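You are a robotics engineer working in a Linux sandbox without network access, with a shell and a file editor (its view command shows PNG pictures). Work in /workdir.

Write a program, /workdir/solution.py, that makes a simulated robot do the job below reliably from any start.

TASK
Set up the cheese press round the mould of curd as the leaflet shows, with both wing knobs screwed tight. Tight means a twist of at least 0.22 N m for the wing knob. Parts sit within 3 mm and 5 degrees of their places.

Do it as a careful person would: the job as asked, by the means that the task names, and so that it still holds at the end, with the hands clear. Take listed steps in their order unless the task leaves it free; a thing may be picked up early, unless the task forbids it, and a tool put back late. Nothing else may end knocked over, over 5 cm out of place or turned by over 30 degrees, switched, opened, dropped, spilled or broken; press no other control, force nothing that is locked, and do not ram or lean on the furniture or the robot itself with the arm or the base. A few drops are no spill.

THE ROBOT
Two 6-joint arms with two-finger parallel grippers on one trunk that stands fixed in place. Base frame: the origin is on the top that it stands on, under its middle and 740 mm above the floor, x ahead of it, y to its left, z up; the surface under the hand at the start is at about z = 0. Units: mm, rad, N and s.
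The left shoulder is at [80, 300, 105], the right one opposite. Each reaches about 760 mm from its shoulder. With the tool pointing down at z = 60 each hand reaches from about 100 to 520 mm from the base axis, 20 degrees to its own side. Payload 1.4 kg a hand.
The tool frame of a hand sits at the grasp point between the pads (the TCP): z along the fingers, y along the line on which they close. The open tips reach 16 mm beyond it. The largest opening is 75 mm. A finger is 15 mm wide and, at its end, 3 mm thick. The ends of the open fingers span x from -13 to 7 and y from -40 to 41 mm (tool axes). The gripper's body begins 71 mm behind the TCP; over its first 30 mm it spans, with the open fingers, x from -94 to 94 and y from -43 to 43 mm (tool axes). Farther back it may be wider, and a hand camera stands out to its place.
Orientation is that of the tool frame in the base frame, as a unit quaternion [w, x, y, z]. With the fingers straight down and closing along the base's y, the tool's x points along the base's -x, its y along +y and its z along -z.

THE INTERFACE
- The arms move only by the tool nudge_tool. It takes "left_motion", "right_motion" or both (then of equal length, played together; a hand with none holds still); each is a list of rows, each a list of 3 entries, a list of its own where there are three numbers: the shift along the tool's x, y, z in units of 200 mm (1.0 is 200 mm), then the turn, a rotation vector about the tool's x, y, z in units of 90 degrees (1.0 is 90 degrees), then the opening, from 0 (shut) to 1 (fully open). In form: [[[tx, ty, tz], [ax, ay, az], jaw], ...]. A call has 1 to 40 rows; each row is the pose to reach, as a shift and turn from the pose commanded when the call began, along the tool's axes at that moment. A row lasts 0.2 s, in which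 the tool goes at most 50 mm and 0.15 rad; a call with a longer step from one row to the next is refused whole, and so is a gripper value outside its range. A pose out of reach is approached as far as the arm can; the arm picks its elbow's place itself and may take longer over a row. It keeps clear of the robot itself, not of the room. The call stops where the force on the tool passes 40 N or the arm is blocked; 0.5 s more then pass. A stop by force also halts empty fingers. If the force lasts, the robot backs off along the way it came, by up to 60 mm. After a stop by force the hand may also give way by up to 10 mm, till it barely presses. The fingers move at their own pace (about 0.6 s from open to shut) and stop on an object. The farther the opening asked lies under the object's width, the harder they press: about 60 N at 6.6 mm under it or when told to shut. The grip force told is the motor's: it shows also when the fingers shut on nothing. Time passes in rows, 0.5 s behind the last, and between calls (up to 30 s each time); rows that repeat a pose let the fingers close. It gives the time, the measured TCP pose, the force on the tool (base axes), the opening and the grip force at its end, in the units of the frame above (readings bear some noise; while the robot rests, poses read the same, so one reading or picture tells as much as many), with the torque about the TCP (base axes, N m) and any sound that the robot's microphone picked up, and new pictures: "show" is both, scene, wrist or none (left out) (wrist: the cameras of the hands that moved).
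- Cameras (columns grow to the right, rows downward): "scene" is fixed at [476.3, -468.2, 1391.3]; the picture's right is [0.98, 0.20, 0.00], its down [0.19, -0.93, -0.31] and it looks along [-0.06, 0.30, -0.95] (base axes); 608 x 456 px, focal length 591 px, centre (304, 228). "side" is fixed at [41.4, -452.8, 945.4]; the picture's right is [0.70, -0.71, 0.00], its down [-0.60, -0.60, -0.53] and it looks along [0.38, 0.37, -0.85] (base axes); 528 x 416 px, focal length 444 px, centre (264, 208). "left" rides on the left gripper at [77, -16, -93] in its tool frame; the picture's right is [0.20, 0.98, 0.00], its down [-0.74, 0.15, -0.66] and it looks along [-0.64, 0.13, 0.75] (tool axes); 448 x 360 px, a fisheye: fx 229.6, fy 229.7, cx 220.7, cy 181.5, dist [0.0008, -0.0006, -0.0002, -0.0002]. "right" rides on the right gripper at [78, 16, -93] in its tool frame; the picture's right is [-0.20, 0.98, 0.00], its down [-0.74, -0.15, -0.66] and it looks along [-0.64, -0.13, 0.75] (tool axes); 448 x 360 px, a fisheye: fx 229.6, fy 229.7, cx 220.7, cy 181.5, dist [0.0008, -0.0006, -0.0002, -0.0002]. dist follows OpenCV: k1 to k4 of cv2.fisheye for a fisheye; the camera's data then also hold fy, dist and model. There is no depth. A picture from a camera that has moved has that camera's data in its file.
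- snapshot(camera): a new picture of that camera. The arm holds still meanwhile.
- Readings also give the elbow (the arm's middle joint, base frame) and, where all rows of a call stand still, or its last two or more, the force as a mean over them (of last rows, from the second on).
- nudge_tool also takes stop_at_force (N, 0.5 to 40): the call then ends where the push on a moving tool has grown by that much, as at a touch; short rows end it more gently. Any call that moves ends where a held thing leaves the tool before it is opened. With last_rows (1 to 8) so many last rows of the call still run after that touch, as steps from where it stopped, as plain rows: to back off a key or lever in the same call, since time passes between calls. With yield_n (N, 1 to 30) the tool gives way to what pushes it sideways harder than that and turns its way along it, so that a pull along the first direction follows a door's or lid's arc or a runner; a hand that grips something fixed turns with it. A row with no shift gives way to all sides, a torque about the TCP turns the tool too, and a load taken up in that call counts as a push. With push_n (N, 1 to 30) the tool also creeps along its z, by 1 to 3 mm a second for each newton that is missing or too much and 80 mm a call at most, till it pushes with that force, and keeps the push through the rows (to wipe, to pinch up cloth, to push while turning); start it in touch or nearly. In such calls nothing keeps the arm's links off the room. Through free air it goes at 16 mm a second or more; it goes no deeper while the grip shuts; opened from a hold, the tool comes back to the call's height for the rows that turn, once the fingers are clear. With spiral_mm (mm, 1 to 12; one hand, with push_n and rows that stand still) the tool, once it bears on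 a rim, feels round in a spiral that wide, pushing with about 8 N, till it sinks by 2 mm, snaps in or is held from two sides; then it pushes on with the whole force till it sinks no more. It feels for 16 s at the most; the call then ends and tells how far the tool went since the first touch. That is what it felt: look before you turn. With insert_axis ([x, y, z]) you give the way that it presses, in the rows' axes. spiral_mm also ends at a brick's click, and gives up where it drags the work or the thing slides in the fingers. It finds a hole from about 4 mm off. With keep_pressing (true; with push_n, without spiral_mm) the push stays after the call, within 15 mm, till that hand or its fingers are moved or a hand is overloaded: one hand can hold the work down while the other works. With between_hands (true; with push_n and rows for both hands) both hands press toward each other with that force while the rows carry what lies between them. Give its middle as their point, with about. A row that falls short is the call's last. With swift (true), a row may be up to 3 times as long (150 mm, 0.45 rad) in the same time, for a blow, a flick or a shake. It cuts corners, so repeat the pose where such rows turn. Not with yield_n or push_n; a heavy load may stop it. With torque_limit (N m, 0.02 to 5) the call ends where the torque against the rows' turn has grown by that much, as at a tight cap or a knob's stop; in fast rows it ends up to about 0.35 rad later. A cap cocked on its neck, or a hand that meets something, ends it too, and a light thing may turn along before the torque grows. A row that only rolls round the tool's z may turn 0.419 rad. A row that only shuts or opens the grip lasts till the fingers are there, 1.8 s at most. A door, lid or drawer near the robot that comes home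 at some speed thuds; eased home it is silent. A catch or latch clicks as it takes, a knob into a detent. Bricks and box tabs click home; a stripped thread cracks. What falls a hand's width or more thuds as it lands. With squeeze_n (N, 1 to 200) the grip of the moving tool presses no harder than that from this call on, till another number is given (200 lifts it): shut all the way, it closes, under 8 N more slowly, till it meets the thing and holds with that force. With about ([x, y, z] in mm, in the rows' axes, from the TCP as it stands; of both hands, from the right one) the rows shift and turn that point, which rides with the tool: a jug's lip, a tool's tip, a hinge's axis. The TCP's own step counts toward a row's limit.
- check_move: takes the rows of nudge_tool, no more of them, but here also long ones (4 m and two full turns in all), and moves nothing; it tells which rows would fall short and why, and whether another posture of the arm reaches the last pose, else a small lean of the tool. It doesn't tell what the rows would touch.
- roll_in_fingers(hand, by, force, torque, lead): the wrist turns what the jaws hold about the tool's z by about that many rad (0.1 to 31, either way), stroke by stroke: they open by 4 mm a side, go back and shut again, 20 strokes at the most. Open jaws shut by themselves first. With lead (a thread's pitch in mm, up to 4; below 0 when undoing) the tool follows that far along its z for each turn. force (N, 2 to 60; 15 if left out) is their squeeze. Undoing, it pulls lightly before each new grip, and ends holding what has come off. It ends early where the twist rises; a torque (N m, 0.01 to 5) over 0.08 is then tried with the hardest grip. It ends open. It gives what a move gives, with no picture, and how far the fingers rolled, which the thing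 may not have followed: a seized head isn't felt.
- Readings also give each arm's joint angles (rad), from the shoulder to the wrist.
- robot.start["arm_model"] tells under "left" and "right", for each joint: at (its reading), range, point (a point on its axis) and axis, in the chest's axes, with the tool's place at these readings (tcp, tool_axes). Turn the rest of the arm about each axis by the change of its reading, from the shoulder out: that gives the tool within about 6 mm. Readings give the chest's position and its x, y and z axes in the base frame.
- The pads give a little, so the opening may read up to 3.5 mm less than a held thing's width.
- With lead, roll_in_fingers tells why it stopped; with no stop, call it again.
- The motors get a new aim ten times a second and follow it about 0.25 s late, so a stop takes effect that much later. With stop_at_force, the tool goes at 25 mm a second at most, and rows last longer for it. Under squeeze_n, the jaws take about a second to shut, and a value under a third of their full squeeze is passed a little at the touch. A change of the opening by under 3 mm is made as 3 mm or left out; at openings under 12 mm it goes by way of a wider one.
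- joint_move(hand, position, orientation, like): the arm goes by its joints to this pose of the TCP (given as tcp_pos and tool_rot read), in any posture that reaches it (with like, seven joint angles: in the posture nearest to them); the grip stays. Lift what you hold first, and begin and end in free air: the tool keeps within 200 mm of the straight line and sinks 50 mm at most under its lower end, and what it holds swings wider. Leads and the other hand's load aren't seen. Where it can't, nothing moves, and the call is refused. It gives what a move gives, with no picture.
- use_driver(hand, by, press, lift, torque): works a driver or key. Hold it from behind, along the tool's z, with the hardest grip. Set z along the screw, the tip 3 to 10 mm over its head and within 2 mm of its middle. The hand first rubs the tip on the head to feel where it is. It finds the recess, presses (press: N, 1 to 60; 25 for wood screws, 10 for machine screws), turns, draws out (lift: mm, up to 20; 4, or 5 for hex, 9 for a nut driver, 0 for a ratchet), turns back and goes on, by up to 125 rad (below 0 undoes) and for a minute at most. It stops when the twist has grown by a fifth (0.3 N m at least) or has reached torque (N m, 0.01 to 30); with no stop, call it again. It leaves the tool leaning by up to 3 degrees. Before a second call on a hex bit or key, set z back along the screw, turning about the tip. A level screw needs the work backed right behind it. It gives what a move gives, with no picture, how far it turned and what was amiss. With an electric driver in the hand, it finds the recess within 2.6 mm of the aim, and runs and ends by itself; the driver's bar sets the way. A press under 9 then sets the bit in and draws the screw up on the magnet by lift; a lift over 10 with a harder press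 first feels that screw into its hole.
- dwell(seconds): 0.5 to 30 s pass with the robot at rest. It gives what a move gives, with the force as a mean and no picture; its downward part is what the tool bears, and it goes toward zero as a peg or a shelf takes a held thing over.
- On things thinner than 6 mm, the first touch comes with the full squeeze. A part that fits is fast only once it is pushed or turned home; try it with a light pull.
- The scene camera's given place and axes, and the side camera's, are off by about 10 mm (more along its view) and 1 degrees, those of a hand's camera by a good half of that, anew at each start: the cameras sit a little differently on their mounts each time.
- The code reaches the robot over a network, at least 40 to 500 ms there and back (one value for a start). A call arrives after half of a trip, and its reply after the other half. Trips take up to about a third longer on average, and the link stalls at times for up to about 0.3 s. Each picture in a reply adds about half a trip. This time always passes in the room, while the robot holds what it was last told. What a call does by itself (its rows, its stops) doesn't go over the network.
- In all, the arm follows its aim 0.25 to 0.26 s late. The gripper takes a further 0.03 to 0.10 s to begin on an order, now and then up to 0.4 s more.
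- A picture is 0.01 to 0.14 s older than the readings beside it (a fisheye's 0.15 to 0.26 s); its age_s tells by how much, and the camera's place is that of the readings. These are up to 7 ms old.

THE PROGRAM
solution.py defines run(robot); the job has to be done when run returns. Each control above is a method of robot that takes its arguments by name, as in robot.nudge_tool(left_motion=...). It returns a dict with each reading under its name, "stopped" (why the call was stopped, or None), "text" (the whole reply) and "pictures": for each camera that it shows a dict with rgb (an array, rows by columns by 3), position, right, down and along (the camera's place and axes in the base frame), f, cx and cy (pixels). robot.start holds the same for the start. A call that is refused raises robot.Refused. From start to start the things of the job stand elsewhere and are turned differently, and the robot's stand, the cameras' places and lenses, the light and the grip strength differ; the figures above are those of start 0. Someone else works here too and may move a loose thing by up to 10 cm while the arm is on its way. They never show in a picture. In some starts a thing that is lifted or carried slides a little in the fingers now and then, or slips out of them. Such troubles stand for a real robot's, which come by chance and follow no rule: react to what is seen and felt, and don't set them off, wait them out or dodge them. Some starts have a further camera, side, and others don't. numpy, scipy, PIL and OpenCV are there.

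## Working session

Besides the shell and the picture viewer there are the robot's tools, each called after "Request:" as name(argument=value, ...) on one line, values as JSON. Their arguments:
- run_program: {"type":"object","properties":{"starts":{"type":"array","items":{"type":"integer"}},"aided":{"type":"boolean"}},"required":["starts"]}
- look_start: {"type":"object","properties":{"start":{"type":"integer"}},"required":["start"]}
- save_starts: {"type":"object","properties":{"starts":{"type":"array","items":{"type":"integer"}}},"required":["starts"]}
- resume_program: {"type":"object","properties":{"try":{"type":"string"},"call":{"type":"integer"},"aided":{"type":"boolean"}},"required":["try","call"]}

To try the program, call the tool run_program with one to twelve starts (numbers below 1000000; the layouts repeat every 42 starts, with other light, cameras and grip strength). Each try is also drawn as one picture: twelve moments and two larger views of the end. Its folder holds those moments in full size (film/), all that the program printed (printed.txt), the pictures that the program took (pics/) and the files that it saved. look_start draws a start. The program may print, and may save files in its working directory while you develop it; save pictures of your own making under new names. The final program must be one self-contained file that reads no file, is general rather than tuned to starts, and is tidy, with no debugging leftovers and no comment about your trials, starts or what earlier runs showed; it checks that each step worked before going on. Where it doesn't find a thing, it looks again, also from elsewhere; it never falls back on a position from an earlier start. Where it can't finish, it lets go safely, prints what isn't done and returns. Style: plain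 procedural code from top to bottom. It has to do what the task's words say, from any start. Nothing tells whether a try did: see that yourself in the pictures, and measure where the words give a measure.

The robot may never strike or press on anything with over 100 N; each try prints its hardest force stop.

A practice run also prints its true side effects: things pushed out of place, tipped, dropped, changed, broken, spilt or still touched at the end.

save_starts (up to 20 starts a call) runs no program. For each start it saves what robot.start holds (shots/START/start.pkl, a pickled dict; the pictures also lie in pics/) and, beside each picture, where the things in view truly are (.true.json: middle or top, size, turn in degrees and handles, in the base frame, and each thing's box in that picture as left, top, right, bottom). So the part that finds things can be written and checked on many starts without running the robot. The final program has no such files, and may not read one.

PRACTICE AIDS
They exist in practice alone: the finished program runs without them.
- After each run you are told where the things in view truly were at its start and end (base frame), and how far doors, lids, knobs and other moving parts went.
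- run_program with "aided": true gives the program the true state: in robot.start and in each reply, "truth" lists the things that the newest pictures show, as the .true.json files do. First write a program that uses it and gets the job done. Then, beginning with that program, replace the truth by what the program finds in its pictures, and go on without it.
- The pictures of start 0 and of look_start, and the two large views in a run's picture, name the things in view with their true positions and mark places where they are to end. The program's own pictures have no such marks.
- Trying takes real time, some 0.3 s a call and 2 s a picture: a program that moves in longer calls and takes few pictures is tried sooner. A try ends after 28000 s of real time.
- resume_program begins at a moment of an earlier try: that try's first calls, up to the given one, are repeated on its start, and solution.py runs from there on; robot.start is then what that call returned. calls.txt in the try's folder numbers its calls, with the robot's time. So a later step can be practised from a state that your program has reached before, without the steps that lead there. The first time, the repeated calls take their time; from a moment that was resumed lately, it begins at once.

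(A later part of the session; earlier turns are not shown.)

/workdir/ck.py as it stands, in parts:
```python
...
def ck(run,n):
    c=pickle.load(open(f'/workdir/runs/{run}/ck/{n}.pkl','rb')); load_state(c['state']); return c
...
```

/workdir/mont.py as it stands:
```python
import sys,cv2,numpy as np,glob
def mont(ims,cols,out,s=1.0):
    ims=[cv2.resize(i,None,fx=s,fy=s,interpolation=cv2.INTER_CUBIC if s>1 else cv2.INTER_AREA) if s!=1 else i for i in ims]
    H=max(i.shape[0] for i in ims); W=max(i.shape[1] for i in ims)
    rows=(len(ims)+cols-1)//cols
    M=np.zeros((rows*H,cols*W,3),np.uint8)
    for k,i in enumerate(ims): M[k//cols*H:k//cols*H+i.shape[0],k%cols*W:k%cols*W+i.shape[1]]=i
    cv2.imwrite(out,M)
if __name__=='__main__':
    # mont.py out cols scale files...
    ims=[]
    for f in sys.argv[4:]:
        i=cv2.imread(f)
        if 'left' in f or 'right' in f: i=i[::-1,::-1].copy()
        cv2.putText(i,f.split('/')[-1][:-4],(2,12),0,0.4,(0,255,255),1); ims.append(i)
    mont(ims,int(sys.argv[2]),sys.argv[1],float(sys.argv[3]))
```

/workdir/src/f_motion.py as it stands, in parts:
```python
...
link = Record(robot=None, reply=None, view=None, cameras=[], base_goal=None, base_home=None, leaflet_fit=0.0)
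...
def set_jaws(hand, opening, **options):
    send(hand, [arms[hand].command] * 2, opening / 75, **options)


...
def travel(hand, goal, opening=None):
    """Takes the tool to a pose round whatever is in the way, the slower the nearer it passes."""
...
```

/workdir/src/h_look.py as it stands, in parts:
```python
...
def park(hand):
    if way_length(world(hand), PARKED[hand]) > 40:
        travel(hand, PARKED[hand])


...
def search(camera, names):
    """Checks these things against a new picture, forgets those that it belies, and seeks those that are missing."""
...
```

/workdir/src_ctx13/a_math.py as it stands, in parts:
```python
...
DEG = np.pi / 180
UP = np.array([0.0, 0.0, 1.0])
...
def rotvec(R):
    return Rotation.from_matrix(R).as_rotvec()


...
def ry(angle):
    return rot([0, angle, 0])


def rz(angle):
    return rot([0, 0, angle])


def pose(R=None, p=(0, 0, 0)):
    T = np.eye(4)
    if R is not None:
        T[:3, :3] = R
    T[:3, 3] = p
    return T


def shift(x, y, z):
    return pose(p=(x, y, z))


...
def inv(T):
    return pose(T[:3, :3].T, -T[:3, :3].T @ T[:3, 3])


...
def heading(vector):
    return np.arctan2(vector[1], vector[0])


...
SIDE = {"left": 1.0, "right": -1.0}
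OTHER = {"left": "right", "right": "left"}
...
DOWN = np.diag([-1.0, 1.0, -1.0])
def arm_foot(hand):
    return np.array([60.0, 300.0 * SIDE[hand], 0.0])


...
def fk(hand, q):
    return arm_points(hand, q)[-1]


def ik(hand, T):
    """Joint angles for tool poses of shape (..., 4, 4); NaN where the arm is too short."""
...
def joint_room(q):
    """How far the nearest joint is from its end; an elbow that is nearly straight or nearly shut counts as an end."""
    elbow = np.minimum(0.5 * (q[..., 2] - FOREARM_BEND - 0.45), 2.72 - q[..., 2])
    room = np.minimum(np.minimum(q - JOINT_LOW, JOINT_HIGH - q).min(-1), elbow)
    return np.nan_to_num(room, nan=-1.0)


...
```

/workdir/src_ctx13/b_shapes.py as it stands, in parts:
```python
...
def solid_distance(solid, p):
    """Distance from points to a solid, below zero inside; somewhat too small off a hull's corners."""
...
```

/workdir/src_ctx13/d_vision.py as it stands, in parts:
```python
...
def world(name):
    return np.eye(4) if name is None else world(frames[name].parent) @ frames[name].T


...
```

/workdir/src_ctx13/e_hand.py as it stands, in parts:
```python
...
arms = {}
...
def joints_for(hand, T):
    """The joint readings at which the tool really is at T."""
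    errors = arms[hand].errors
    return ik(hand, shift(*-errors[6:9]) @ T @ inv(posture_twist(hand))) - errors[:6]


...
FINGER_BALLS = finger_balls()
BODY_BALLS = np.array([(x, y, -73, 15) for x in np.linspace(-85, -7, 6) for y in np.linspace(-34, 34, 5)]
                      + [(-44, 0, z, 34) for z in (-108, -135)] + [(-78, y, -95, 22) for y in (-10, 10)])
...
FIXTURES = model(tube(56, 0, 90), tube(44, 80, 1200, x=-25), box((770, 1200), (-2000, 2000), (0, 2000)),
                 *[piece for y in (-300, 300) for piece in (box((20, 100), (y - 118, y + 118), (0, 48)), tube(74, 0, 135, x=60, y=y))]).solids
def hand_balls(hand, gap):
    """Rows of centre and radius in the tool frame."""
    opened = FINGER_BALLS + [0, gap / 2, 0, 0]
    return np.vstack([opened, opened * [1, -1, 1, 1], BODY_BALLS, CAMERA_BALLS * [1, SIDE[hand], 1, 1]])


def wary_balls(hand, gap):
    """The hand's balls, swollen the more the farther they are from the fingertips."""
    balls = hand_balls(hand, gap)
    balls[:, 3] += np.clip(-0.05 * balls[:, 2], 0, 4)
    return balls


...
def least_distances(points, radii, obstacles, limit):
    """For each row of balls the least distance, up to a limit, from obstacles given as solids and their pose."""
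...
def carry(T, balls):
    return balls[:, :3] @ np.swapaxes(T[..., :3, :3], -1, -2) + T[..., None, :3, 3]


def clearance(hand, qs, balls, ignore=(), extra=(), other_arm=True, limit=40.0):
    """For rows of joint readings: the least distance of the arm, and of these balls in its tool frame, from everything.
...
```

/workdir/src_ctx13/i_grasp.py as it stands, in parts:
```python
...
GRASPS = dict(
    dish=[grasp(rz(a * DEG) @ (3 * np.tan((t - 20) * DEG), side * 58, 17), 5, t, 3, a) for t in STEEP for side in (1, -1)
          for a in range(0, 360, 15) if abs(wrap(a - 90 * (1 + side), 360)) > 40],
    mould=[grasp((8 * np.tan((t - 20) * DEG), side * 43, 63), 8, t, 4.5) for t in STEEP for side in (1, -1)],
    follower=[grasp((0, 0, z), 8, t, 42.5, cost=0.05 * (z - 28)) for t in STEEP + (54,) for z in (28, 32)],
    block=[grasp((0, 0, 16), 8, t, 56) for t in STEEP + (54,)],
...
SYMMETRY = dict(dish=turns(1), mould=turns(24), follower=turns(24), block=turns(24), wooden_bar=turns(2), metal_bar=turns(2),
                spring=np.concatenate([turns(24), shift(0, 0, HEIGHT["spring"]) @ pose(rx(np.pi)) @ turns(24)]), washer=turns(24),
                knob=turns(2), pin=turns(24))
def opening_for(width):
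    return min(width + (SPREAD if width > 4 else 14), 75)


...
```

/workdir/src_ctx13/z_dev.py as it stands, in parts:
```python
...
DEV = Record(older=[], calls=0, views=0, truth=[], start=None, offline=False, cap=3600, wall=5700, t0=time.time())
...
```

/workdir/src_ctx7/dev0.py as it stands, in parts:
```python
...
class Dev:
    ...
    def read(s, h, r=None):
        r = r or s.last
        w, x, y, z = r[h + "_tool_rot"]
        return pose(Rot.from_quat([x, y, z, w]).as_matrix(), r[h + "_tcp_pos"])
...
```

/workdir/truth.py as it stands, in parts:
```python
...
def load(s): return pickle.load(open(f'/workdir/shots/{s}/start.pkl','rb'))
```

View /workdir/shots/6/pics/000_scene.png

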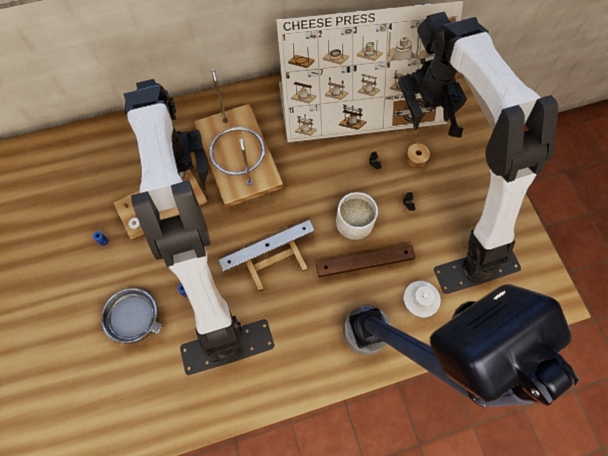

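```bash
cd /workdir && grep -h "out of reach" runs/*/log.txt | cut -c1-220 | sort | uniq -c | sort -rn | head -30; grep -l "SHORT" runs/0[3-5]*/log.txt; grep -A20 "SHORT" runs/054_start90/log.txt | grep -v "^left_\(tool\|contact\|torque\|finger\|grip\|elbow\)" | cut -c1-200 | head -70
```

```text
      3 left hand out of reach, approached as far as the arm can: row 3 (row 3: the arm would meet the robot's body; short by 4.0 mm and 0.0 rad)
      2 left hand out of reach, approached as far as the arm can: row 1 (row 1: the arm would meet the other arm; short by 17.0 mm and 0.052 rad)
      1 left hand out of reach, approached as far as the arm can: row 3 (row 3: the arm would meet the other arm; short by 4.0 mm and 0.0 rad)
      1 left hand out of reach, approached as far as the arm can: row 26 (row 26: the arm would meet the robot's body; short by 16.0 mm and 0.017 rad)
      1 left hand out of reach, approached as far as the arm can: row 25 (row 25: the arm would meet the robot's body; short by 11.0 mm and 0.017 rad)
      1 left hand out of reach, approached as far as the arm can: row 2 (row 2: the arm would meet the robot's body; short by 7.0 mm and 0.017 rad)
      1 left hand out of reach, approached as far as the arm can: row 2 (row 2: the arm would meet the robot's body; short by 4.0 mm and 0.0 rad)
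      1 left hand out of reach, approached as far as the arm can: row 10 (row 10: the arm would meet the robot's body; short by 5.0 mm and 0.0 rad)
      1 left hand out of reach, approached as far as the arm can: row 1 (row 1: the arm would meet the robot's body; short by 5.0 mm and 0.017 rad)
      1 left hand out of reach, approached as far as the arm can: row 1 (row 1: the arm would meet the other arm; short by 34.0 mm and 0.07 rad)
      1 left hand out of reach, approached as far as the arm can: row 1 (row 1: the arm would meet the other arm; short by 30.0 mm and 0.035 rad)
      1 left hand out of reach, approached as far as the arm can: row 1 (row 1: the arm would meet the other arm; short by 22.0 mm and 0.052 rad)
runs/039_start19/log.txt
runs/049_start5/log.txt
runs/051_start90/log.txt
runs/053_start90/log.txt
runs/054_start90/log.txt
[129 250s] SHORT clock: 250.5
left_tcp_pos: [147.6, 536.1, 257.0]
left_joint angles: [-1.215, -0.25, 0.0, 1.531, 1.349, 1.576, 0.019]
right_tcp_pos: [50.3, -178.7, 78.5]
right_tool_rot: [0.044, -0.496, 0.867, 0.008]
right_contact_force: [-0.4, 0.6, 1.8]
right_torque: [-0.01, -0.03, -0.03]
right_finger_gap: 60.5
right_grip_force: 0.0
right_joint angles: [1.564, -0.501, 0.0, 2.372, 1.213, 1.641, 0.524]
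right_elbow: [59.1, -
[129 250s] SETBACK the right arm fell short 
[130 250s] look 49 scene 9 {'base': 0.62, 'pin': 0.07}
[131 250s] look 50 side 9 {'base': 0.61, 'knob 1': 0.22}
[132 250s] look 51 scene 10 {'pin': 0.08, 'follower': 0.74}
--
[141 270s] SHORT clock: 269.7
left_tcp_pos: [147.1, 536.3, 258.9]
left_joint angles: [-1.216, -0.25, 0.0, 1.525, 1.349, 1.576, 0.019]
right_tcp_pos: [44.4, -182.5, 79.3]
right_tool_rot: [0.126, -0.495, 0.858, 0.059]
right_contact_force: [-0.6, 1.3, 0.2]
right_torque: [0.01, -0.03, 0.0]
right_finger_gap: 60.5
right_grip_force: 0.1
right_joint angles: [1.747, -0.689, 0.0, 2.44, 1.19, 1.766, 0.681]
right_elbow: [86.0, -446.1,
[141 270s] SETBACK the right arm fell short 
[142 270s] look 64 scene 9 {'base': 0.63, 'pin': 0.08}
[143 270s] look 65 side 9 {'base': 0.63, 'knob 1': 0.12}
[144 270s] look 66 scene 10 {'pin': 0.1, 'follower': 0.66}
--
[156 298s] SHORT clock: 298.4
left_tcp_pos: [26.3, -155.9, 25.2]
left_joint angles: [1.501, 0.541, 0.0, 1.595, 0.668, 1.41, 1.096]
left hand out of reach, approached as far as the arm can: row 10 (row 10: the arm would meet the robot's body; short by 5.0 mm and 0.0 rad)
right_tcp_pos: [168.4, -554.2, 225.6]
right_tool_rot: [0.153, 0.533, 0.828, -0.088]
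right_contact_force: [-0.6, 1.8, -0.7]
right_torque: [-0.03, 0.01, -0.02
[156 298s] SETBACK the left arm fell short 
[157 298s] look 79 scene 9 {'base': 0.63, 'pin': 0.08}
[158 298s] look 80 side 9 {'follower': 0.15, 'base': 0.6}
[162 304s] look 81 scene 9 {'pin': 0.08}
[162 304s] search scene unsure [] missing []
[163 304s] look 83 side 9 {'follower': 0.08}
[163 304s]   forgot follower 0.08 0.1 0.96
--
[177 336s] SHORT clock: 335.5
left_tcp_pos: [-20.8, -178.1, 49.5]
left_joint angles: [1.585, 0.646, 0.0, 1.337, 0.845, 0.89, -1.11]
left hand out of reach, approached as far as the arm can: row 3 (row 3: the arm would meet the robot's body; short by 4.0 mm and 0.0 rad)
right_tcp_pos: [168.7, -555.2, 226.4]
right_tool_rot: [0.154, 0.532, 0.828, -0.089]
right_contact_force: [0.3, 1.3, 0.2]
right_torque: [-0.03, -0.02, -0.01]

[177 336s] SETBACK the left arm fell short 
[178 336s] look 95 scene 9 {'base': 0.64, 'pin': 0.07}
[179 336s] look 96 side 9 {'base': 0.6}
[180 336s] look 97 scene 9 {'pin': 0.11}
[180 336s] search scene unsure [] missing []
[181 336s] look 99 side 9 {'follower': 0.67}
--
[224 447s] SHORT clock: 446.9
left_tcp_pos: [-20.2, -176.2, 50.0]
left_joint angles: [1.581, 0.639, 0.0, 1.347, 0.843, 0.885, -1.115]
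left hand out of reach, approached as far as the arm can: row 3 (row 3: the arm would meet the robot's body; short by 4.0 mm and 0.0 rad)
right_tcp_pos: [191.0, -529.3, 260.9]
right_tool_rot: [0.156, 0.529, 0.829, -0.097]
```

```bash
cd /workdir && cat src/z_dev.py src/x_dev.py; cat dev.py ck.py
```

```text
# ---------------------------------------------------------------- development only
import glob, os, pickle, sys, time
sys.path.insert(0, "/workdir")
np.set_printoptions(precision=2, suppress=True, linewidth=170, floatmode="maxprec")
KIND = __import__('collections').defaultdict(lambda: 'other', {'cheese press base': 'base', 'whey dish': 'dish', 'curd mould': 'mould', 'follower disc': 'follower', 'pusher block': 'block', 'wooden pressing bar': 'wooden_bar', 'metal cross bar': 'metal_bar', 'press spring': 'spring', 'nylon washer': 'washer', 'wing knob': 'knob', 'gauge pin': 'pin', 'peg board': 'board', 'bar rest': 'rest', 'leaflet': 'leaflet'})
DEV = Record(older=[], calls=0, views=0, truth=[], start=None, offline=False, cap=3600, wall=5700, t0=time.time())


class Counting:
    def __init__(self, robot): self.robot = robot
    def __getattr__(self, key):
        f = getattr(self.robot, key)
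        if not callable(f) or key == "Refused": return f
        def call(**kw):
            r = f(**kw); DEV.calls += 1
            if r.get("clock", 0) > DEV.cap or time.time() - DEV.t0 > DEV.wall: note("OUT OF TIME"); raise SystemExit
            if key == "snapshot" and r.get("truth"): DEV.older = (DEV.truth + DEV.older)[:60]; DEV.truth = r["truth"]
            return r
        return call


def note(*a):
    if DEV.offline: return
    with open("log.txt", "a") as f: print(f"[{DEV.calls} {link.reply.get('clock', 0):.0f}s]", *a, file=f)


def dev_setback(why):
    import traceback
    note("SETBACK", why, "" if isinstance(why, Setback) else "EXCEPTION " + traceback.format_exc())


def truth_pose(t):
    k = KIND[t['name']]; c = np.array(t['centre']); yaw = t['yaw'] * DEG
    if t['tilt'] > 60:
        return shift(c[0], c[1], 0) @ pose(rz(yaw)) @ RESTING[k][-1]
    T = pose(rz(yaw), [c[0], c[1], t['foot_top_z'][0]])
    if k == 'wooden_bar' and t['tilt'] > 2:
        to = rz(-yaw) @ (np.array([260, 130 if c[1] > -50 else -130, 0]) - c)
        if t['tilt'] > 15: return pose(rz(yaw) @ rx(np.sign((rz(-yaw) @ [1, 0, 0])[1]) * t['tilt'] * DEG), c) @ shift(0, 0, -9.1)
        return pose(rz(yaw) @ ry(-np.sign(to[0]) * t['tilt'] * DEG), c) @ shift(0, 0, -9.1)
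    return T @ shift(0, 8, 0) if k == 'dish' else T


def draw(view, names, s=2, rgb=None, crop=None, gamma=0.8, colours={}):
    im = (np.clip((view.rgb if rgb is None else rgb) / 255., 0, 1) ** gamma * 255).astype(np.uint8)[..., ::-1]
    im = cv2.resize(im, None, fx=s, fy=s, interpolation=cv2.INTER_CUBIC)
    for n in names:
        e = outline(view, n, 3.5)
        if len(e.points) < 1: continue
        for p in linearise(e)[0]: cv2.circle(im, tuple(((p + 0.5) * s * 16 - 8).astype(int)), 10 if s < 3 else 16, colours.get(n, (0, 255, 0)), -1, cv2.LINE_AA, 4)
    if crop is not None:
        c, r = crop; x0, y0 = int((c[0] - r) * s), int((c[1] - r) * s); w = int(2 * r * s)
        im = cv2.copyMakeBorder(im, w, w, w, w, 0)[y0 + w:y0 + 2 * w, x0 + w:x0 + 2 * w]
    return im[::-1, ::-1].copy() if view.fisheye else im


def dev_state():
    return dict(frames=frames, arms=arms, cov=belief.cov, calls=DEV.calls, views=DEV.views, extra={k: v for k, v in vars(link).items() if k not in ("robot", "reply", "view")})


def load_state(s):
    frames.clear(); frames.update(s["frames"]); arms.clear(); arms.update(s["arms"]); belief.cov = s["cov"]
    for a in arms.values(): a.mishaps = getattr(a, "mishaps", [])
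    DEV.calls, DEV.views = s["calls"], s["views"]; vars(link).update(s.get("extra", {}))


def trace_view(view, found, wanted):
    if DEV.offline: return
    DEV.views += 1; os.makedirs("dbg", exist_ok=True); tag = f"dbg/{DEV.views:03d}_{view.camera.split()[0]}"
    s = dev_state(); s["cov"] = s["cov"].astype(np.float32)
    pickle.dump(dict(state=s, picture={**view.picture, "rgb": cv2.imencode(".png", view.picture["rgb"])[1]}, camera=view.camera, found=found, truth=DEV.truth), open(tag + ".pkl", "wb"))
    low = {n: round(a, 2) for n, a in found.items() if a < 0.3 or n in wanted[:2]}
    if found and "knob" not in str(wanted) or min(low.values(), default=1) < 0.4: note("look", DEV.views, view.camera.split()[0], len(found), low)


def dev_truth(name):
    if name not in things(): return
    for t in DEV.truth:
        if KIND[t["name"]] in (frames[name].kind, "base") and (t["centre"][2] > 35 or name == "base"):
            note("  truth", KIND[t["name"]], t["centre"], t["foot_top_z"], t["yaw"], t["tilt"])
    note("  mine", world(name)[:3, 3], round(heading(world(name)[:3, 0]) / DEG, 1), "base", world("base")[:3, 3], round(heading(world("base")[:3, 0]) / DEG, 1))


def dev_step(name, todo=None):
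    os.makedirs("ck", exist_ok=True)
    if todo is not None: DEV.left = len(todo)
    pickle.dump(dict(state=dev_state(), left=DEV.left, q={h: arms[h].q for h in arms}, clock=link.reply["clock"]), open(f"ck/{DEV.calls}.pkl", "wb"))
    note("=====", name, "checkpoint", DEV.calls, "cpu", round(time.process_time()), "wall", round(time.time() - DEV.t0), "MB", __import__("resource").getrusage(0).ru_maxrss // 1024)


def dev_start(robot, todo):
    link.robot = Counting(robot)
    if robot.start["clock"] > 0.5:
        best = None
        for f in glob.glob(open("/workdir/resume.txt").read().strip() + "/ck/*.pkl"):
            c = pickle.load(open(f, "rb")); d = sum(np.abs(c["q"][h] - read_joints(robot.start, h)).sum() for h in SIDE) + 1e-4 * abs(c["clock"] - robot.start["clock"])
            if best is None or d < best[0]: best = d, c, f
        load_state(best[1]["state"]); print("resumed", best[2], best[0]); take_readings(robot.start)
        del todo[:len(todo) - best[1]["left"]]
    DEV.half = os.path.exists("/workdir/half.txt")
    if DEV.half: todo[:] = [s if s[0] is not tighten else (lambda name: None, s[1]) for s in todo]; DEV.cap, DEV.wall = 2400, 2700
    DEV.left = len(todo); DEV.first = robot.start.get("truth") or []


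def dev_survey():
    out = {}
    for n in things():
        ts = [norm(np.array(t["centre"]) - middle_of(n)) for t in DEV.first + DEV.truth + DEV.older if KIND[t["name"]] == kind_of(n)]
        if ts: out[n] = round(min(ts))
    note("survey", out)


def dev_move(hand, was, part):
    arm = arms[hand]
    if np.abs(part[-1][0] - arm.q).max() > 7 * DEG: note("LAG", (part[-1][0] - arm.q) / DEG, link.reply["text"][:300].replace("\n", " "))
    with open("moves.pkl", "ab") as f:
        pickle.dump(dict(hand=hand, call=DEV.calls, q0=was[0], c0=was[1], rows=np.array([c for c, _ in part]), q=arm.q, held=arm.held, load=load_give(hand, arm.q), stopped=link.reply["stopped"], force=link.reply[hand + "_contact_force"], torque=link.reply[hand + "_torque"]), f)


def dev_rel(name):
    ts = {KIND[t["name"]]: t for t in sorted(DEV.truth, key=lambda t: -norm(np.array(t["centre"]) - world(name)[:3, 3]))}
    k = frames[name].kind
    if k in ts and "base" in ts:
        mine = apply(world(name), MODELS[k].middle) - world("base")[:3, 3]; true = np.array(ts[k]["centre"]) - [*ts["base"]["centre"][:2], 0]
        note("   belief - truth", (mine - true).round(0))


def knob_truth():
    return " ".join(f"{KIND[t['name']][0]}{t['centre'][0]:.0f},{t['centre'][1]:.0f},{t['foot_top_z'][0]:.0f}/{t['yaw']:.0f}" for t in DEV.truth if KIND[t["name"]] in ("base",) or (KIND[t["name"]] == "knob" and t["centre"][2] > 100))
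import sys,glob,pickle,json,time,os
sys.path.insert(0,'/workdir')
_files=[f for f in sorted(glob.glob('/workdir/src/[a-z]_*.py'))]
for _f in _files: exec(compile(open(_f).read(),_f,'exec'))
from mont import mont
np.set_printoptions(precision=2,suppress=True,linewidth=170)
def all_truth(s,extra=()):
    import truth as tr
    out=tr.truth(s%42 if s!=60 else 60)
    for t in extra:
        if not any(o['name']==t['name'] and np.linalg.norm(np.array(o['centre'])-t['centre'])<3 for o in out): out.append(t)
    return out
def clear():
    frames.clear(); arms.clear(); belief.cov=np.zeros((0,0))
def put_truth(things,sig=(0.4,0.2,0.1*DEG,0.4*DEG)):
    names=[]
    for t in things:
        k=KIND[t['name']]
        if k not in MODELS or 3<t['tilt']<60: continue
        n=k if k not in('spring','washer','knob') else f"{k} {1+sum(x.startswith(k) for x in names)}"
        if n in names: continue
        put(n,truth_pose(t),sig,None,k); names.append(n)
    return names
def read_q(r,h):
    w,x,y,z=r[h+'_tool_rot']; T=pose(Rotation.from_quat([x,y,z,w]).as_matrix(),r[h+'_tcp_pos']); return ik(h,T)
def campose(p): 
    U,_,V=np.linalg.svd(np.array([p['right'],p['down'],p['along']]).T); return pose(U@V,p['position'])
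DEV.offline=True
def load_look(f):
    d=pickle.load(open(f,'rb')); load_state(d['state']); belief.cov=belief.cov.astype(float)
    p=dict(d['picture']); p['rgb']=cv2.imdecode(p['rgb'],1); v=make_view(d["camera"],p); v.picture=p; v.witness=f
    return v,d
from dev import *
def ck(run,n):
    c=pickle.load(open(f'/workdir/runs/{run}/ck/{n}.pkl','rb')); load_state(c['state']); return c
def why(name,top=6):
    """the best grasps with what limits them"""
    kind=kind_of(name); where=world(name); rows=[]
    for h in SIDE:
        for g in GRASPS[kind]:
            for sy in SYMMETRY[kind]:
                at=where@sy@g.T
                if at[2,2]>=0.2: continue
                tools=np.array([at@shift(0,0,-b) for b in (0,22,60)]); qs=joints_for(h,tools); room=joint_room(qs).min()
                if room<0: continue
                rows.append((clearance(h,qs,wary_balls(h,opening_for(g.width)),[name],[(kind,where)],False,12).min(),h,at,qs,g,room))
    rows.sort(key=lambda r:-r[0])
    for c,h,at,qs,g,room in rows[:top]:
        b=wary_balls(h,opening_for(g.width)); al=things()
        each={o:round(clearance(h,qs,b,[x for x in al if x!=o],(),False,12).min(),1) for o in al+[None]}
        print(h,round(c,1),'room',round(room,2),'tcp',at[:3,3].round(),'z',at[:3,2].round(2),'w',g.width,{o:v for o,v in each.items() if v<each[None] or o is None})
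```

```bash
cd /workdir && cp -r src src_ctx14 && cat build.py && python3 - <<'E'
import re
p='/workdir/src/z_dev.py'
s=open(p).read()
s=s.replace('''    DEV.half = os.path.exists("/workdir/half.txt")''','''    if os.path.exists("/workdir/probe.py"): exec(open("/workdir/probe.py").read(), globals()); raise SystemExit
    DEV.half = os.path.exists("/workdir/half.txt")''')
open(p,'w').write(s)
E
cat > probe.py <<'E'
def rows_for(hand, qs, jaw):
    back = inv(fk(hand, arms[hand].command))
    steps = [back @ fk(hand, q) for q in qs]
    return [[(s[:3, 3] / 200).tolist(), (rotvec(s[:3, :3]) / (np.pi / 2)).tolist(), jaw] for s in steps]
name="follower"; kind=name; where=world(name); out=[]
rng=np.random.default_rng(0)
for hand in SIDE:
    park(hand)
for hand in SIDE:
    cands=[]
    for g in GRASPS[kind]:
        for sy in SYMMETRY[kind]:
            at=where@sy@g.T
            tools=np.array([shift(0,0,120)@at@shift(0,0,-60)]+[at@shift(0,0,-b) for b in (60,22,0)]+[shift(0,0,30)@at]); qs=joints_for(hand,tools)
            if joint_room(qs)[1:].min()<0.02 or np.isnan(qs).any(): continue
            c=clearance(hand,qs,wary_balls(hand,opening_for(g.width)),[name],[(kind,where)],False,30)
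            if c[1:].min()>-8: cands.append((c,qs,at))
    print(hand,len(cands))
    for k in rng.permutation(len(cands))[:45]:
        c,qs,at=cands[k]
        try: r=link.robot.check_move(**{hand+"_motion":rows_for(hand,qs,0.8)})
        except Exception as e: r={"text":"EXC "+str(e)}
        out.append((hand,qs,c,r["text"]))
        if len(out)==1: print(r.keys())
        print(hand,c.round(0),at[:3,2].round(2),at[:3,0].round(2),r["text"][:400].replace("\n"," "))
pickle.dump(out,open("probe.pkl","wb"))
E
./build.py dev; echo /workdir/runs/054_start90 > resume.txt
```

```text
#!/usr/bin/env python3
import sys,glob,re
mode=sys.argv[1] if len(sys.argv)>1 else 'dev'
text=''
for f in sorted(glob.glob('/workdir/src/[a-z]_*.py')):
    if mode=='final' and f.endswith('_dev.py'): continue
    text+=open(f).read()
if mode=='final': text=''.join(l for l in text.splitlines(True) if not l.rstrip().endswith('#D'))
else: text='import os\nos.environ["OMP_NUM_THREADS"]=os.environ["OPENBLAS_NUM_THREADS"]="1"\n'+text
compile(text,'solution.py','exec')
open('/workdir/solution.py','w').write(text); print(mode,text.count('\n'),'lines')
dev 3054 lines
```

Request:
resume_program(try="054_start90", call=125, aided=true)

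```text
start 90: the program ran to its end; ended at 259 s after 76 calls; force stops 0; side effects: none; picture: runs/055_start90/film.png
truly, at the start (base frame, mm): cheese press base middle [511.0, 157.0, 112.0], turned -176.0 degrees; whey dish middle [181.0, 481.0, 11.0], turned -41.0 degrees; curd mould middle [256.0, -65.0, 36.0], turned -5.0 degrees; follower disc middle [31.0, -147.0, 23.0], turned 6.0 degrees; pusher block middle [376.0, -275.0, 13.0], turned 70.0 degrees; wooden pressing bar middle [153.0, -55.0, 10.0], turned 84.0 degrees; gauge pin middle [484.0, 303.0, 53.0], turned -78.0 degrees; press spring middle [384.0, 519.0, 19.0], turned 84.0 degrees; press spring middle [206.0, 359.0, 19.0], turned -101.0 degrees; metal cross bar middle [254.0, 153.0, 19.0], turned -82.0 degrees; nylon washer middle [397.0, 437.0, 23.0], turned -78.0 degrees; nylon washer middle [408.0, 388.0, 23.0], turned -78.0 degrees; wing knob middle [396.0, -167.0, 10.0], turned -3.0 degrees; wing knob middle [264.0, -208.0, 10.0], turned -13.0 degrees; peg board middle [441.0, 370.0, 18.0], turned -78.0 degrees; leaflet middle [575.0, -197.0, 133.0], turned -99.0 degrees
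truly, at the end (base frame, mm): cheese press base middle [474.0, 150.0, 112.0], turned -155.0 degrees; whey dish middle [476.0, 143.0, 41.0], turned 26.0 degrees; curd mould middle [472.0, 150.0, 70.0], turned 35.0 degrees; follower disc middle [31.0, -147.0, 23.0], turned 6.0 degrees; pusher block middle [376.0, -275.0, 13.0], turned 70.0 degrees; wooden pressing bar middle [153.0, -55.0, 10.0], turned 84.0 degrees; gauge pin middle [484.0, 303.0, 53.0], turned -76.0 degrees; press spring middle [384.0, 519.0, 19.0], turned 84.0 degrees; press spring middle [206.0, 359.0, 19.0], turned -101.0 degrees; metal cross bar middle [254.0, 153.0, 19.0], turned -82.0 degrees; nylon washer middle [397.0, 437.0, 23.0], turned -78.0 degrees; nylon washer middle [408.0, 388.0, 23.0], turned -78.0 degrees; wing knob middle [396.0, -167.0, 10.0], turned -3.0 degrees; wing knob middle [264.0, -208.0, 10.0], turned -13.0 degrees; peg board middle [441.0, 370.0, 18.0], turned -78.0 degrees
ther posture of the arm reaches the last pose)
right [23. 13.  1. -6.  7.] [ 0. -0. -1.] [-0.97  0.26 -0.  ] right hand would fall short: row 1, 2, 3, 4, 5 (row 1: joint 4 at its end (1 is at the shoulder); short by 384.0 mm and 0.838 rad; another posture of the arm reaches the last pose)
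right [ 7.  7. -0. -4.  3.] [ 0. -0. -1.] [ 1. -0.  0.] right hand would fall short: row 1, 2, 3, 4, 5 (row 1: joint 4 at its end (1 is at the shoulder); short by 371.0 mm and 1.728 rad; another posture of the arm reaches the last pose)
right [16. 16.  4. -0.  4.] [ 0. -0. -1.] [-0.71 -0.71  0.  ] right hand would fall short: row 1, 2, 3, 4, 5 (row 1: joint 4 at its end (1 is at the shoulder); short by 377.0 mm and 1.745 rad; another posture of the arm reaches the last pose)
right [30. 13. -3. -7.  1.] [-0.33  0.09 -0.94] [ 0.91 -0.24 -0.34] right hand would fall short: row 1, 2, 3, 4, 5 (row 1: joint 4 at its end (1 is at the shoulder); short by 345.0 mm and 1.885 rad; another posture of the arm reaches the last pose)
right [30. 14. -2. -5.  5.] [-0.33  0.09 -0.94] [ 0.91 -0.24 -0.34] right hand would fall short: row 1, 2, 3, 4, 5 (row 1: joint 4 at its end (1 is at the shoulder); short by 347.0 mm and 1.885 rad; another posture of the arm reaches the last pose)
right [13. 13. -2. -6.  5.] [ 0.04  0.17 -0.98] [-0.25 -0.95 -0.17] right hand would fall short: row 1, 2, 3, 4, 5 (row 1: joint 4 at its end (1 is at the shoulder); short by 359.0 mm and 2.147 rad; another posture of the arm reaches the last pose)
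right [23. 23.  0. -4.  3.] [ 0.25 -0.07 -0.97] [ 0.93 -0.25  0.26] right hand would fall short: row 1, 2, 3, 4, 5 (row 1: joint 4 at its end (1 is at the shoulder); short by 381.0 mm and 1.99 rad; another posture of the arm reaches the last pose)
right [30.  5.  0. -6.  0.] [ 0. -0. -1.] [ 0.71  0.71 -0.  ] right hand would fall short: row 1, 2, 3, 4, 5 (row 1: joint 4 at its end (1 is at the shoulder); short by 379.0 mm and 1.065 rad; another posture of the arm reaches the last pose)
right [-5. -5. -5. -5. -5.] [ 0. -0. -1.] [ 0.97 -0.26  0.  ] right hand would fall short: row 1, 2, 3, 4, 5 (row 1: joint 4 at its end (1 is at the shoulder); short by 368.0 mm and 1.955 rad; another posture of the arm reaches the last pose)
right [12. 12. -0. -5.  2.] [-0.17 -0.   -0.98] [ 0.98 -0.   -0.17] right hand would fall short: row 1, 2, 3, 4, 5 (row 1: joint 4 at its end (1 is at the shoulder); short by 358.0 mm and 1.676 rad; another posture of the arm reaches the last pose)
```

```bash
cd /workdir && grep -c . runs/055_start90/printed.txt; grep "^left" runs/055_start90/printed.txt | cut -c1-230 | head -12; head -3 runs/055_start90/printed.txt | cut -c1-600
```

```text
79
left 30
left [25. 25.  5. -5.  6.] [-0.41 -0.23 -0.88] [ 0.76  0.44 -0.47] left hand would fall short: row 1, 2, 3, 4, 5 (row 1: joint 4 at its end (1 is at the shoulder); short by 595.0 mm and 2.182 rad; another posture of the arm reache
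left [30. 22.  5. -4.  4.] [-0.58 -0.33 -0.74] [ 0.64  0.37 -0.67] left hand would fall short: row 1, 2, 3, 4, 5 (row 1: joint 4 at its end (1 is at the shoulder); short by 589.0 mm and 2.182 rad; another posture of the arm reache
left [30. 14. -8. -4.  7.] [-0.57 -0.57 -0.59] [ 0.42  0.42 -0.81] left hand would fall short: row 1, 2, 3, 4, 5 (row 1: joint 4 at its end (1 is at the shoulder); short by 578.0 mm and 2.426 rad; another posture of the arm reache
left [21.  5. -1. -6. -6.] [-0.37 -0.64 -0.67] [ 0.33  0.58 -0.74] left hand would fall short: row 1, 2, 3, 4, 5 (row 1: joint 4 at its end (1 is at the shoulder); short by 580.0 mm and 2.688 rad; another posture of the arm reache
left [30. 14.  0. -5.  2.] [-0.65 -0.17 -0.74] [ 0.72  0.19 -0.67] left hand would fall short: row 1, 2, 3, 4, 5 (row 1: joint 4 at its end (1 is at the shoulder); short by 593.0 mm and 1.937 rad; another posture of the arm reache
left [30. 22.  4. -4.  4.] [-0.5  -0.29 -0.82] [ 0.71  0.41 -0.57] left hand would fall short: row 1, 2, 3, 4, 5 (row 1: joint 4 at its end (1 is at the shoulder); short by 592.0 mm and 2.182 rad; another posture of the arm reache
left [30. 16. -4. -4.  8.] [-0.57 -0.57 -0.59] [ 0.42  0.42 -0.81] left hand would fall short: row 1, 2, 3, 4, 5 (row 1: joint 4 at its end (1 is at the shoulder); short by 580.0 mm and 2.426 rad; another posture of the arm reache
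left [30. 26. 12.  1.  8.] [-0.47 -0.47 -0.74] [ 0.53  0.53 -0.67] left hand would fall short: row 1, 2, 3, 4, 5 (row 1: joint 4 at its end (1 is at the shoulder); short by 583.0 mm and 2.426 rad; another posture of the arm reache
left [30. 23.  6. -3.  5.] [-0.64 -0.37 -0.67] [ 0.58  0.33 -0.74] left hand would fall short: row 1, 2, 3, 4, 5 (row 1: joint 4 at its end (1 is at the shoulder); short by 586.0 mm and 2.182 rad; another posture of the arm reache
left [13. 13. -5. -8. -3.] [-0.29 -0.5  -0.82] [ 0.41  0.71 -0.57] left hand would fall short: row 1, 2, 3, 4, 5 (row 1: joint 4 at its end (1 is at the shoulder); short by 587.0 mm and 2.688 rad; another posture of the arm reache
left [30. 12.  1. -6.  1.] [-0.72 -0.19 -0.67] [ 0.65  0.17 -0.74] left hand would fall short: row 1, 2, 3, 4, 5 (row 1: joint 4 at its end (1 is at the shoulder); short by 591.0 mm and 1.937 rad; another posture of the arm reache
resumed /workdir/runs/054_start90/ck/125.pkl 0.011787771799294921
left 30
dict_keys(['stopped', 'text', 'left hand would fall short', 'truth', 'pictures'])
```

```bash
cd /workdir && cat > probe.py <<'E'
def rows_for(hand, qs, jaw):
    back = inv(fk(hand, arms[hand].command))
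    steps = [back @ fk(hand, q) for q in qs]
    return [[(s[:3, 3] / 200).tolist(), (rotvec(s[:3, :3]) / (np.pi / 2)).tolist(), jaw] for s in steps]
out=[]; rng=np.random.default_rng(0); fix=[([s],np.eye(4)) for s in FIXTURES]
def mine(hand,qs,gap):
    b=hand_balls(hand,gap); return least_distances(carry(fk(hand,qs),b),b[:,3],fix,40)
for hand in ("right","left"):
    park(OTHER[hand])
    p=np.array([200,-170.,260]) if hand=="right" else np.array([180,-20.,260])
    travel(hand,pose(rz(heading(p-arm_foot(hand)))@ry(-20*DEG)@DOWN,p))
    for gap in (60,0):
        set_jaws(hand,gap); n=0
        while n<90:
            p=np.array([rng.uniform(-40,170),rng.uniform(-330,-40),rng.uniform(15,30)])
            R=rz(heading(p-arm_foot(hand))+rng.uniform(-1.4,1.4))@ry(-rng.uniform(-10,55)*DEG)@DOWN
            qs=ik(hand,np.array([pose(R,p+UP*z) for z in [200]+list(np.arange(30)[::-1]*3.0)]))
            if joint_room(qs).min()<0.02: continue
            c=mine(hand,qs,gap)
            if c[:2].min()<15 or c.min()>6 or c[:12].min()<0: continue
            qs=np.vstack([np.linspace(arms[hand].command,qs[0],9)[1:],(qs[0]+qs[1])/2,qs[1:]])
            try: r=link.robot.check_move(**{hand+"_motion":rows_for(hand,qs,gap/75)})
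            except Exception as e: r={"text":"EXC "+str(e)}
            out.append((hand,gap,qs,r["text"])); n+=1
pickle.dump(out,open("probe.pkl","wb"))
E

```

```text
(no output)
```

Request:
resume_program(try="054_start90", call=125, aided=true)

```text
start 90: the program crashed; ended at 241 s after 1 calls; force stops 0; side effects: none; picture: runs/056_start90/film.png
truly, at the start (base frame, mm): cheese press base middle [511.0, 157.0, 112.0], turned -176.0 degrees; whey dish middle [181.0, 481.0, 11.0], turned -41.0 degrees; curd mould middle [256.0, -65.0, 36.0], turned -5.0 degrees; follower disc middle [31.0, -147.0, 23.0], turned 6.0 degrees; pusher block middle [376.0, -275.0, 13.0], turned 70.0 degrees; wooden pressing bar middle [153.0, -55.0, 10.0], turned 84.0 degrees; gauge pin middle [484.0, 303.0, 53.0], turned -78.0 degrees; press spring middle [384.0, 519.0, 19.0], turned 84.0 degrees; press spring middle [206.0, 359.0, 19.0], turned -101.0 degrees; metal cross bar middle [254.0, 153.0, 19.0], turned -82.0 degrees; nylon washer middle [397.0, 437.0, 23.0], turned -78.0 degrees; nylon washer middle [408.0, 388.0, 23.0], turned -78.0 degrees; wing knob middle [396.0, -167.0, 10.0], turned -3.0 degrees; wing knob middle [264.0, -208.0, 10.0], turned -13.0 degrees; peg board middle [441.0, 370.0, 18.0], turned -78.0 degrees; leaflet middle [575.0, -197.0, 133.0], turned -99.0 degrees
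truly, at the end (base frame, mm): cheese press base middle [474.0, 150.0, 112.0], turned -155.0 degrees; whey dish middle [476.0, 143.0, 41.0], turned 26.0 degrees; curd mould middle [472.0, 150.0, 70.0], turned 35.0 degrees; follower disc middle [31.0, -147.0, 23.0], turned 6.0 degrees; pusher block middle [376.0, -275.0, 13.0], turned 70.0 degrees; wooden pressing bar middle [153.0, -55.0, 10.0], turned 84.0 degrees; gauge pin middle [484.0, 303.0, 53.0], turned -76.0 degrees; press spring middle [384.0, 519.0, 19.0], turned 84.0 degrees; press spring middle [206.0, 359.0, 19.0], turned -101.0 degrees; metal cross bar middle [254.0, 153.0, 19.0], turned -82.0 degrees; nylon washer middle [397.0, 437.0, 23.0], turned -78.0 degrees; nylon washer middle [408.0, 388.0, 23.0], turned -78.0 degrees; wing knob middle [396.0, -167.0, 10.0], turned -3.0 degrees; wing knob middle [264.0, -208.0, 10.0], turned -13.0 degrees; peg board middle [441.0, 370.0, 18.0], turned -78.0 degrees
resumed /workdir/runs/054_start90/ck/125.pkl 0.011787771799294921
Traceback (most recent call last):
  File "solution.py", line 2920, in run
    dev_start(robot, todo)  #D
    ~~~~~~~~~^^^^^^^^^^^^^
  File "solution.py", line 3028, in dev_start
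    if os.path.exists("/workdir/probe.py"): exec(open("/workdir/probe.py").read(), globals()); raise SystemExit
                                            ~~~~^^^^^^^^^^^^^^^^^^^^^^^^^^^^^^^^^^^^^^^^^^^^^
  File "<string>", line 11, in <module>
  File "solution.py", line 1097, in travel
    raise Setback(f"the {hand} arm finds no free way")
<run_path>.Setback: the right arm finds no free way
```

```bash
cd /workdir && python3 - <<'E'
s=open('probe.py').read()
s=s.replace('''    p=np.array([200,-170.,260]) if hand=="right" else np.array([180,-20.,260])
    travel(hand,pose(rz(heading(p-arm_foot(hand)))@ry(-20*DEG)@DOWN,p))
''','''    p=np.array([290,-170.,200]) if hand=="right" else np.array([260,-20.,220])
    travel(hand,pose(rz(heading(p-arm_foot(hand)))@ry(-30*DEG)@DOWN,p))
''').replace("for z in [200]+","for z in [150]+")
open('probe.py','w').write(s)
E
cat > t70.py <<'E'
from ck import *
ck('054_start90',125)
for hand,p in (("right",np.array([290,-170.,200])),("left",np.array([260,-20.,220]))):
    T=pose(rz(heading(p-arm_foot(hand)))@ry(-30*DEG)@DOWN,p); q=joints_for(hand,T[None]); print(joint_room(q),clearance(hand,q,hand_balls(hand,75),other_arm=False))
E
./py t70.py
```

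```text
[0.33] [40.]
[0.32] [40.]
```

Request:
resume_program(try="054_start90", call=125, aided=false)

```text
start 90: the program ran to its end; ended at 353 s after 368 calls; force stops 0; side effects: none; picture: runs/057_start90/film.png
truly, at the start (base frame, mm): cheese press base middle [511.0, 157.0, 112.0], turned -176.0 degrees; whey dish middle [181.0, 481.0, 11.0], turned -41.0 degrees; curd mould middle [256.0, -65.0, 36.0], turned -5.0 degrees; follower disc middle [31.0, -147.0, 23.0], turned 6.0 degrees; pusher block middle [376.0, -275.0, 13.0], turned 70.0 degrees; wooden pressing bar middle [153.0, -55.0, 10.0], turned 84.0 degrees; gauge pin middle [484.0, 303.0, 53.0], turned -78.0 degrees; press spring middle [384.0, 519.0, 19.0], turned 84.0 degrees; press spring middle [206.0, 359.0, 19.0], turned -101.0 degrees; metal cross bar middle [254.0, 153.0, 19.0], turned -82.0 degrees; nylon washer middle [397.0, 437.0, 23.0], turned -78.0 degrees; nylon washer middle [408.0, 388.0, 23.0], turned -78.0 degrees; wing knob middle [396.0, -167.0, 10.0], turned -3.0 degrees; wing knob middle [264.0, -208.0, 10.0], turned -13.0 degrees; peg board middle [441.0, 370.0, 18.0], turned -78.0 degrees; leaflet middle [575.0, -197.0, 133.0], turned -99.0 degrees
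truly, at the end (base frame, mm): cheese press base middle [474.0, 150.0, 112.0], turned -155.0 degrees; whey dish middle [476.0, 143.0, 41.0], turned 26.0 degrees; curd mould middle [472.0, 150.0, 70.0], turned 35.0 degrees; follower disc middle [31.0, -147.0, 23.0], turned 6.0 degrees; pusher block middle [376.0, -275.0, 13.0], turned 70.0 degrees; wooden pressing bar middle [153.0, -55.0, 10.0], turned 84.0 degrees; gauge pin middle [484.0, 303.0, 53.0], turned -76.0 degrees; press spring middle [384.0, 519.0, 19.0], turned 84.0 degrees; press spring middle [206.0, 359.0, 19.0], turned -101.0 degrees; metal cross bar middle [254.0, 153.0, 19.0], turned -82.0 degrees; nylon washer middle [397.0, 437.0, 23.0], turned -78.0 degrees; nylon washer middle [408.0, 388.0, 23.0], turned -78.0 degrees; wing knob middle [396.0, -167.0, 10.0], turned -3.0 degrees; wing knob middle [264.0, -208.0, 10.0], turned -13.0 degrees; bar rest middle [221.0, 149.0, 7.0], turned -82.0 degrees; leaflet middle [575.0, -197.0, 133.0], turned -99.0 degrees
resumed /workdir/runs/054_start90/ck/125.pkl 0.011787771799294921
```

```bash
cd /workdir && cat > t71.py <<'E'
from dev import *
import re,collections
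out=pickle.load(open('runs/057_start90/probe.pkl','rb'))
names=['pole foot','pole','wall','R plate','R foot','L plate','L foot']
print(collections.Counter(re.sub(r'[\d.]+','#',re.sub(r'row [\d, ]+\(','(',o[3]))[:110] for o in out))
rows=collections.defaultdict(list)
for hand,gap,qs,text in out:
    m=re.search(r'fall short: row (\d+)',text); k=int(m.group(1))-1 if m else 39
    if k<11: rows['early'].append(k); continue
    b=hand_balls(hand,gap); P=carry(fk(hand,qs[k]),b)
    D=np.array([solid_distance(s,P)-b[:,3] for s in FIXTURES]); i,j=np.unravel_index(D.argmin(),D.shape)
    part='finger' if j<2*len(FINGER_BALLS) else 'body' if j<2*len(FINGER_BALLS)+len(BODY_BALLS) else 'camera'
    rows[(hand,names[i],part,'short' if m else 'ok')].append(round(D.min()))
for k,v in sorted(rows.items(),key=str): print(k,sorted(v))
E
./py t71.py
```

```text
Counter({'every row is in reach': 249, "right hand would fall short: (row #: the arm would meet the robot's body; short by # mm and # rad; no clear po": 63, "left hand would fall short: (row #: the arm would meet the robot's body; short by # mm and # rad; no clear pos": 48})Traceback (most recent call last):
  File "/workdir/t71.py", line 10, in <module>
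    b=hand_balls(hand,gap); P=carry(fk(hand,qs[k]),b)
                                            ~~^^^
IndexError: index 39 is out of bounds for axis 0 with size 39
```

```bash
cd /workdir && sed -i 's/else 39/else 38/' t71.py && ./py t71.py
```

```text
Counter({'every row is in reach': 249, "right hand would fall short: (row #: the arm would meet the robot's body; short by # mm and # rad; no clear po": 63, "left hand would fall short: (row #: the arm would meet the robot's body; short by # mm and # rad; no clear pos": 48})
early [9, 9, 9, 9, 10, 10]
('left', 'R foot', 'body', 'ok') [-21, -15, -11, -9, -8, -7, -6, -4, -4, -2, 0]
('left', 'R foot', 'finger', 'short') [-8, -1, 6, 16]
('left', 'R plate', 'body', 'ok') [2]
('left', 'R plate', 'body', 'short') [7]
('left', 'R plate', 'finger', 'ok') [-11, -9, -9, -5, -5, -3, -3, -3, -3, -2, -2, -2, -1, -1, -1, 0, 0, 0, 1, 1, 1, 1, 1, 2, 2, 2, 2, 3, 3, 3, 3, 3, 3, 4, 4, 4, 4, 4, 5, 5, 5]
('left', 'R plate', 'finger', 'short') [-11, -10, -9, -8, -7, -7, -5, -5, -5, -4, -2, -2, 1, 1, 1, 1, 2, 3, 3, 4, 5, 6, 6, 6, 7, 7, 7, 7, 8, 8, 8, 8, 9, 9, 9, 9, 21]
('left', 'pole foot', 'body', 'ok') [-18, -17, -16, -15, -15, -15, -12, -9, -8, -8, -6, -5, -4, -3, -2, -1, -1, -1, -1, -1, 0, 1, 1, 2, 3, 3, 3, 3, 3, 4, 5]
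('left', 'pole foot', 'camera', 'ok') [-19, -19, -19, -18, -17, -16, -16, -15, -13, -12, -10, -10, -9, -9, -8, -8, -6, -5, -5, -4, -3, -3, -2, -2, -1, -1, -1, 0, 0, 1, 1, 1, 2, 3, 3, 3, 4, 4, 5, 5, 5, 5]
('left', 'pole foot', 'camera', 'short') [-5]
('left', 'pole foot', 'finger', 'ok') [-7, 0, 1, 1, 2, 5]
('left', 'pole foot', 'finger', 'short') [-14, -12, -7]
('right', 'R foot', 'camera', 'ok') [-17, -15, -14, -12, -8, -7, -7, -7, -6, -5, -4, -4, -4, -3, -3, -3, -2, -2, -1, -1, 0, 0, 1, 2, 2, 2, 3, 3, 3, 4, 5, 5, 5]
('right', 'R foot', 'camera', 'short') [-31, -29, -26, -25, -23, -22, -21, -21, -20, -19, -19, -11, -11, -7, -5, -5, -4, -3, 0, 0, 7, 8, 10, 11, 11, 13, 15, 16, 16, 17, 18, 19, 22, 23, 23, 25, 26, 27, 27, 28, 29, 30]
('right', 'R foot', 'finger', 'short') [16, 19, 27]
('right', 'R plate', 'camera', 'ok') [-12, -10, -8, -5, 1, 1, 2, 2, 3, 3, 4, 5]
('right', 'R plate', 'camera', 'short') [-14, -13, -9, -8]
('right', 'R plate', 'finger', 'ok') [-4, -3, 1, 1, 1, 1, 2, 2, 2, 3, 3, 3, 4, 4, 5, 5, 6, 6, 6]
('right', 'R plate', 'finger', 'short') [-7, -1, -1, 2, 2, 5, 8, 8]
('right', 'pole foot', 'body', 'ok') [-15, -10, -8, -7, -7, -7, -4, -2, -1, -1, 0, 1, 3, 4, 5, 6]
('right', 'pole foot', 'body', 'short') [8]
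('right', 'pole foot', 'camera', 'ok') [-16, -13, -6, -3, 1, 3, 4, 5, 6]
('right', 'pole foot', 'finger', 'ok') [-13, -10, -8, -8, -8, -5, -5, -5, -4, -3, -3, -3, -2, -2, -2, -1, -1, 0, 1, 1, 1, 1, 2, 3, 4, 5, 5, 6]
('right', 'pole', 'body', 'short') [17]
```

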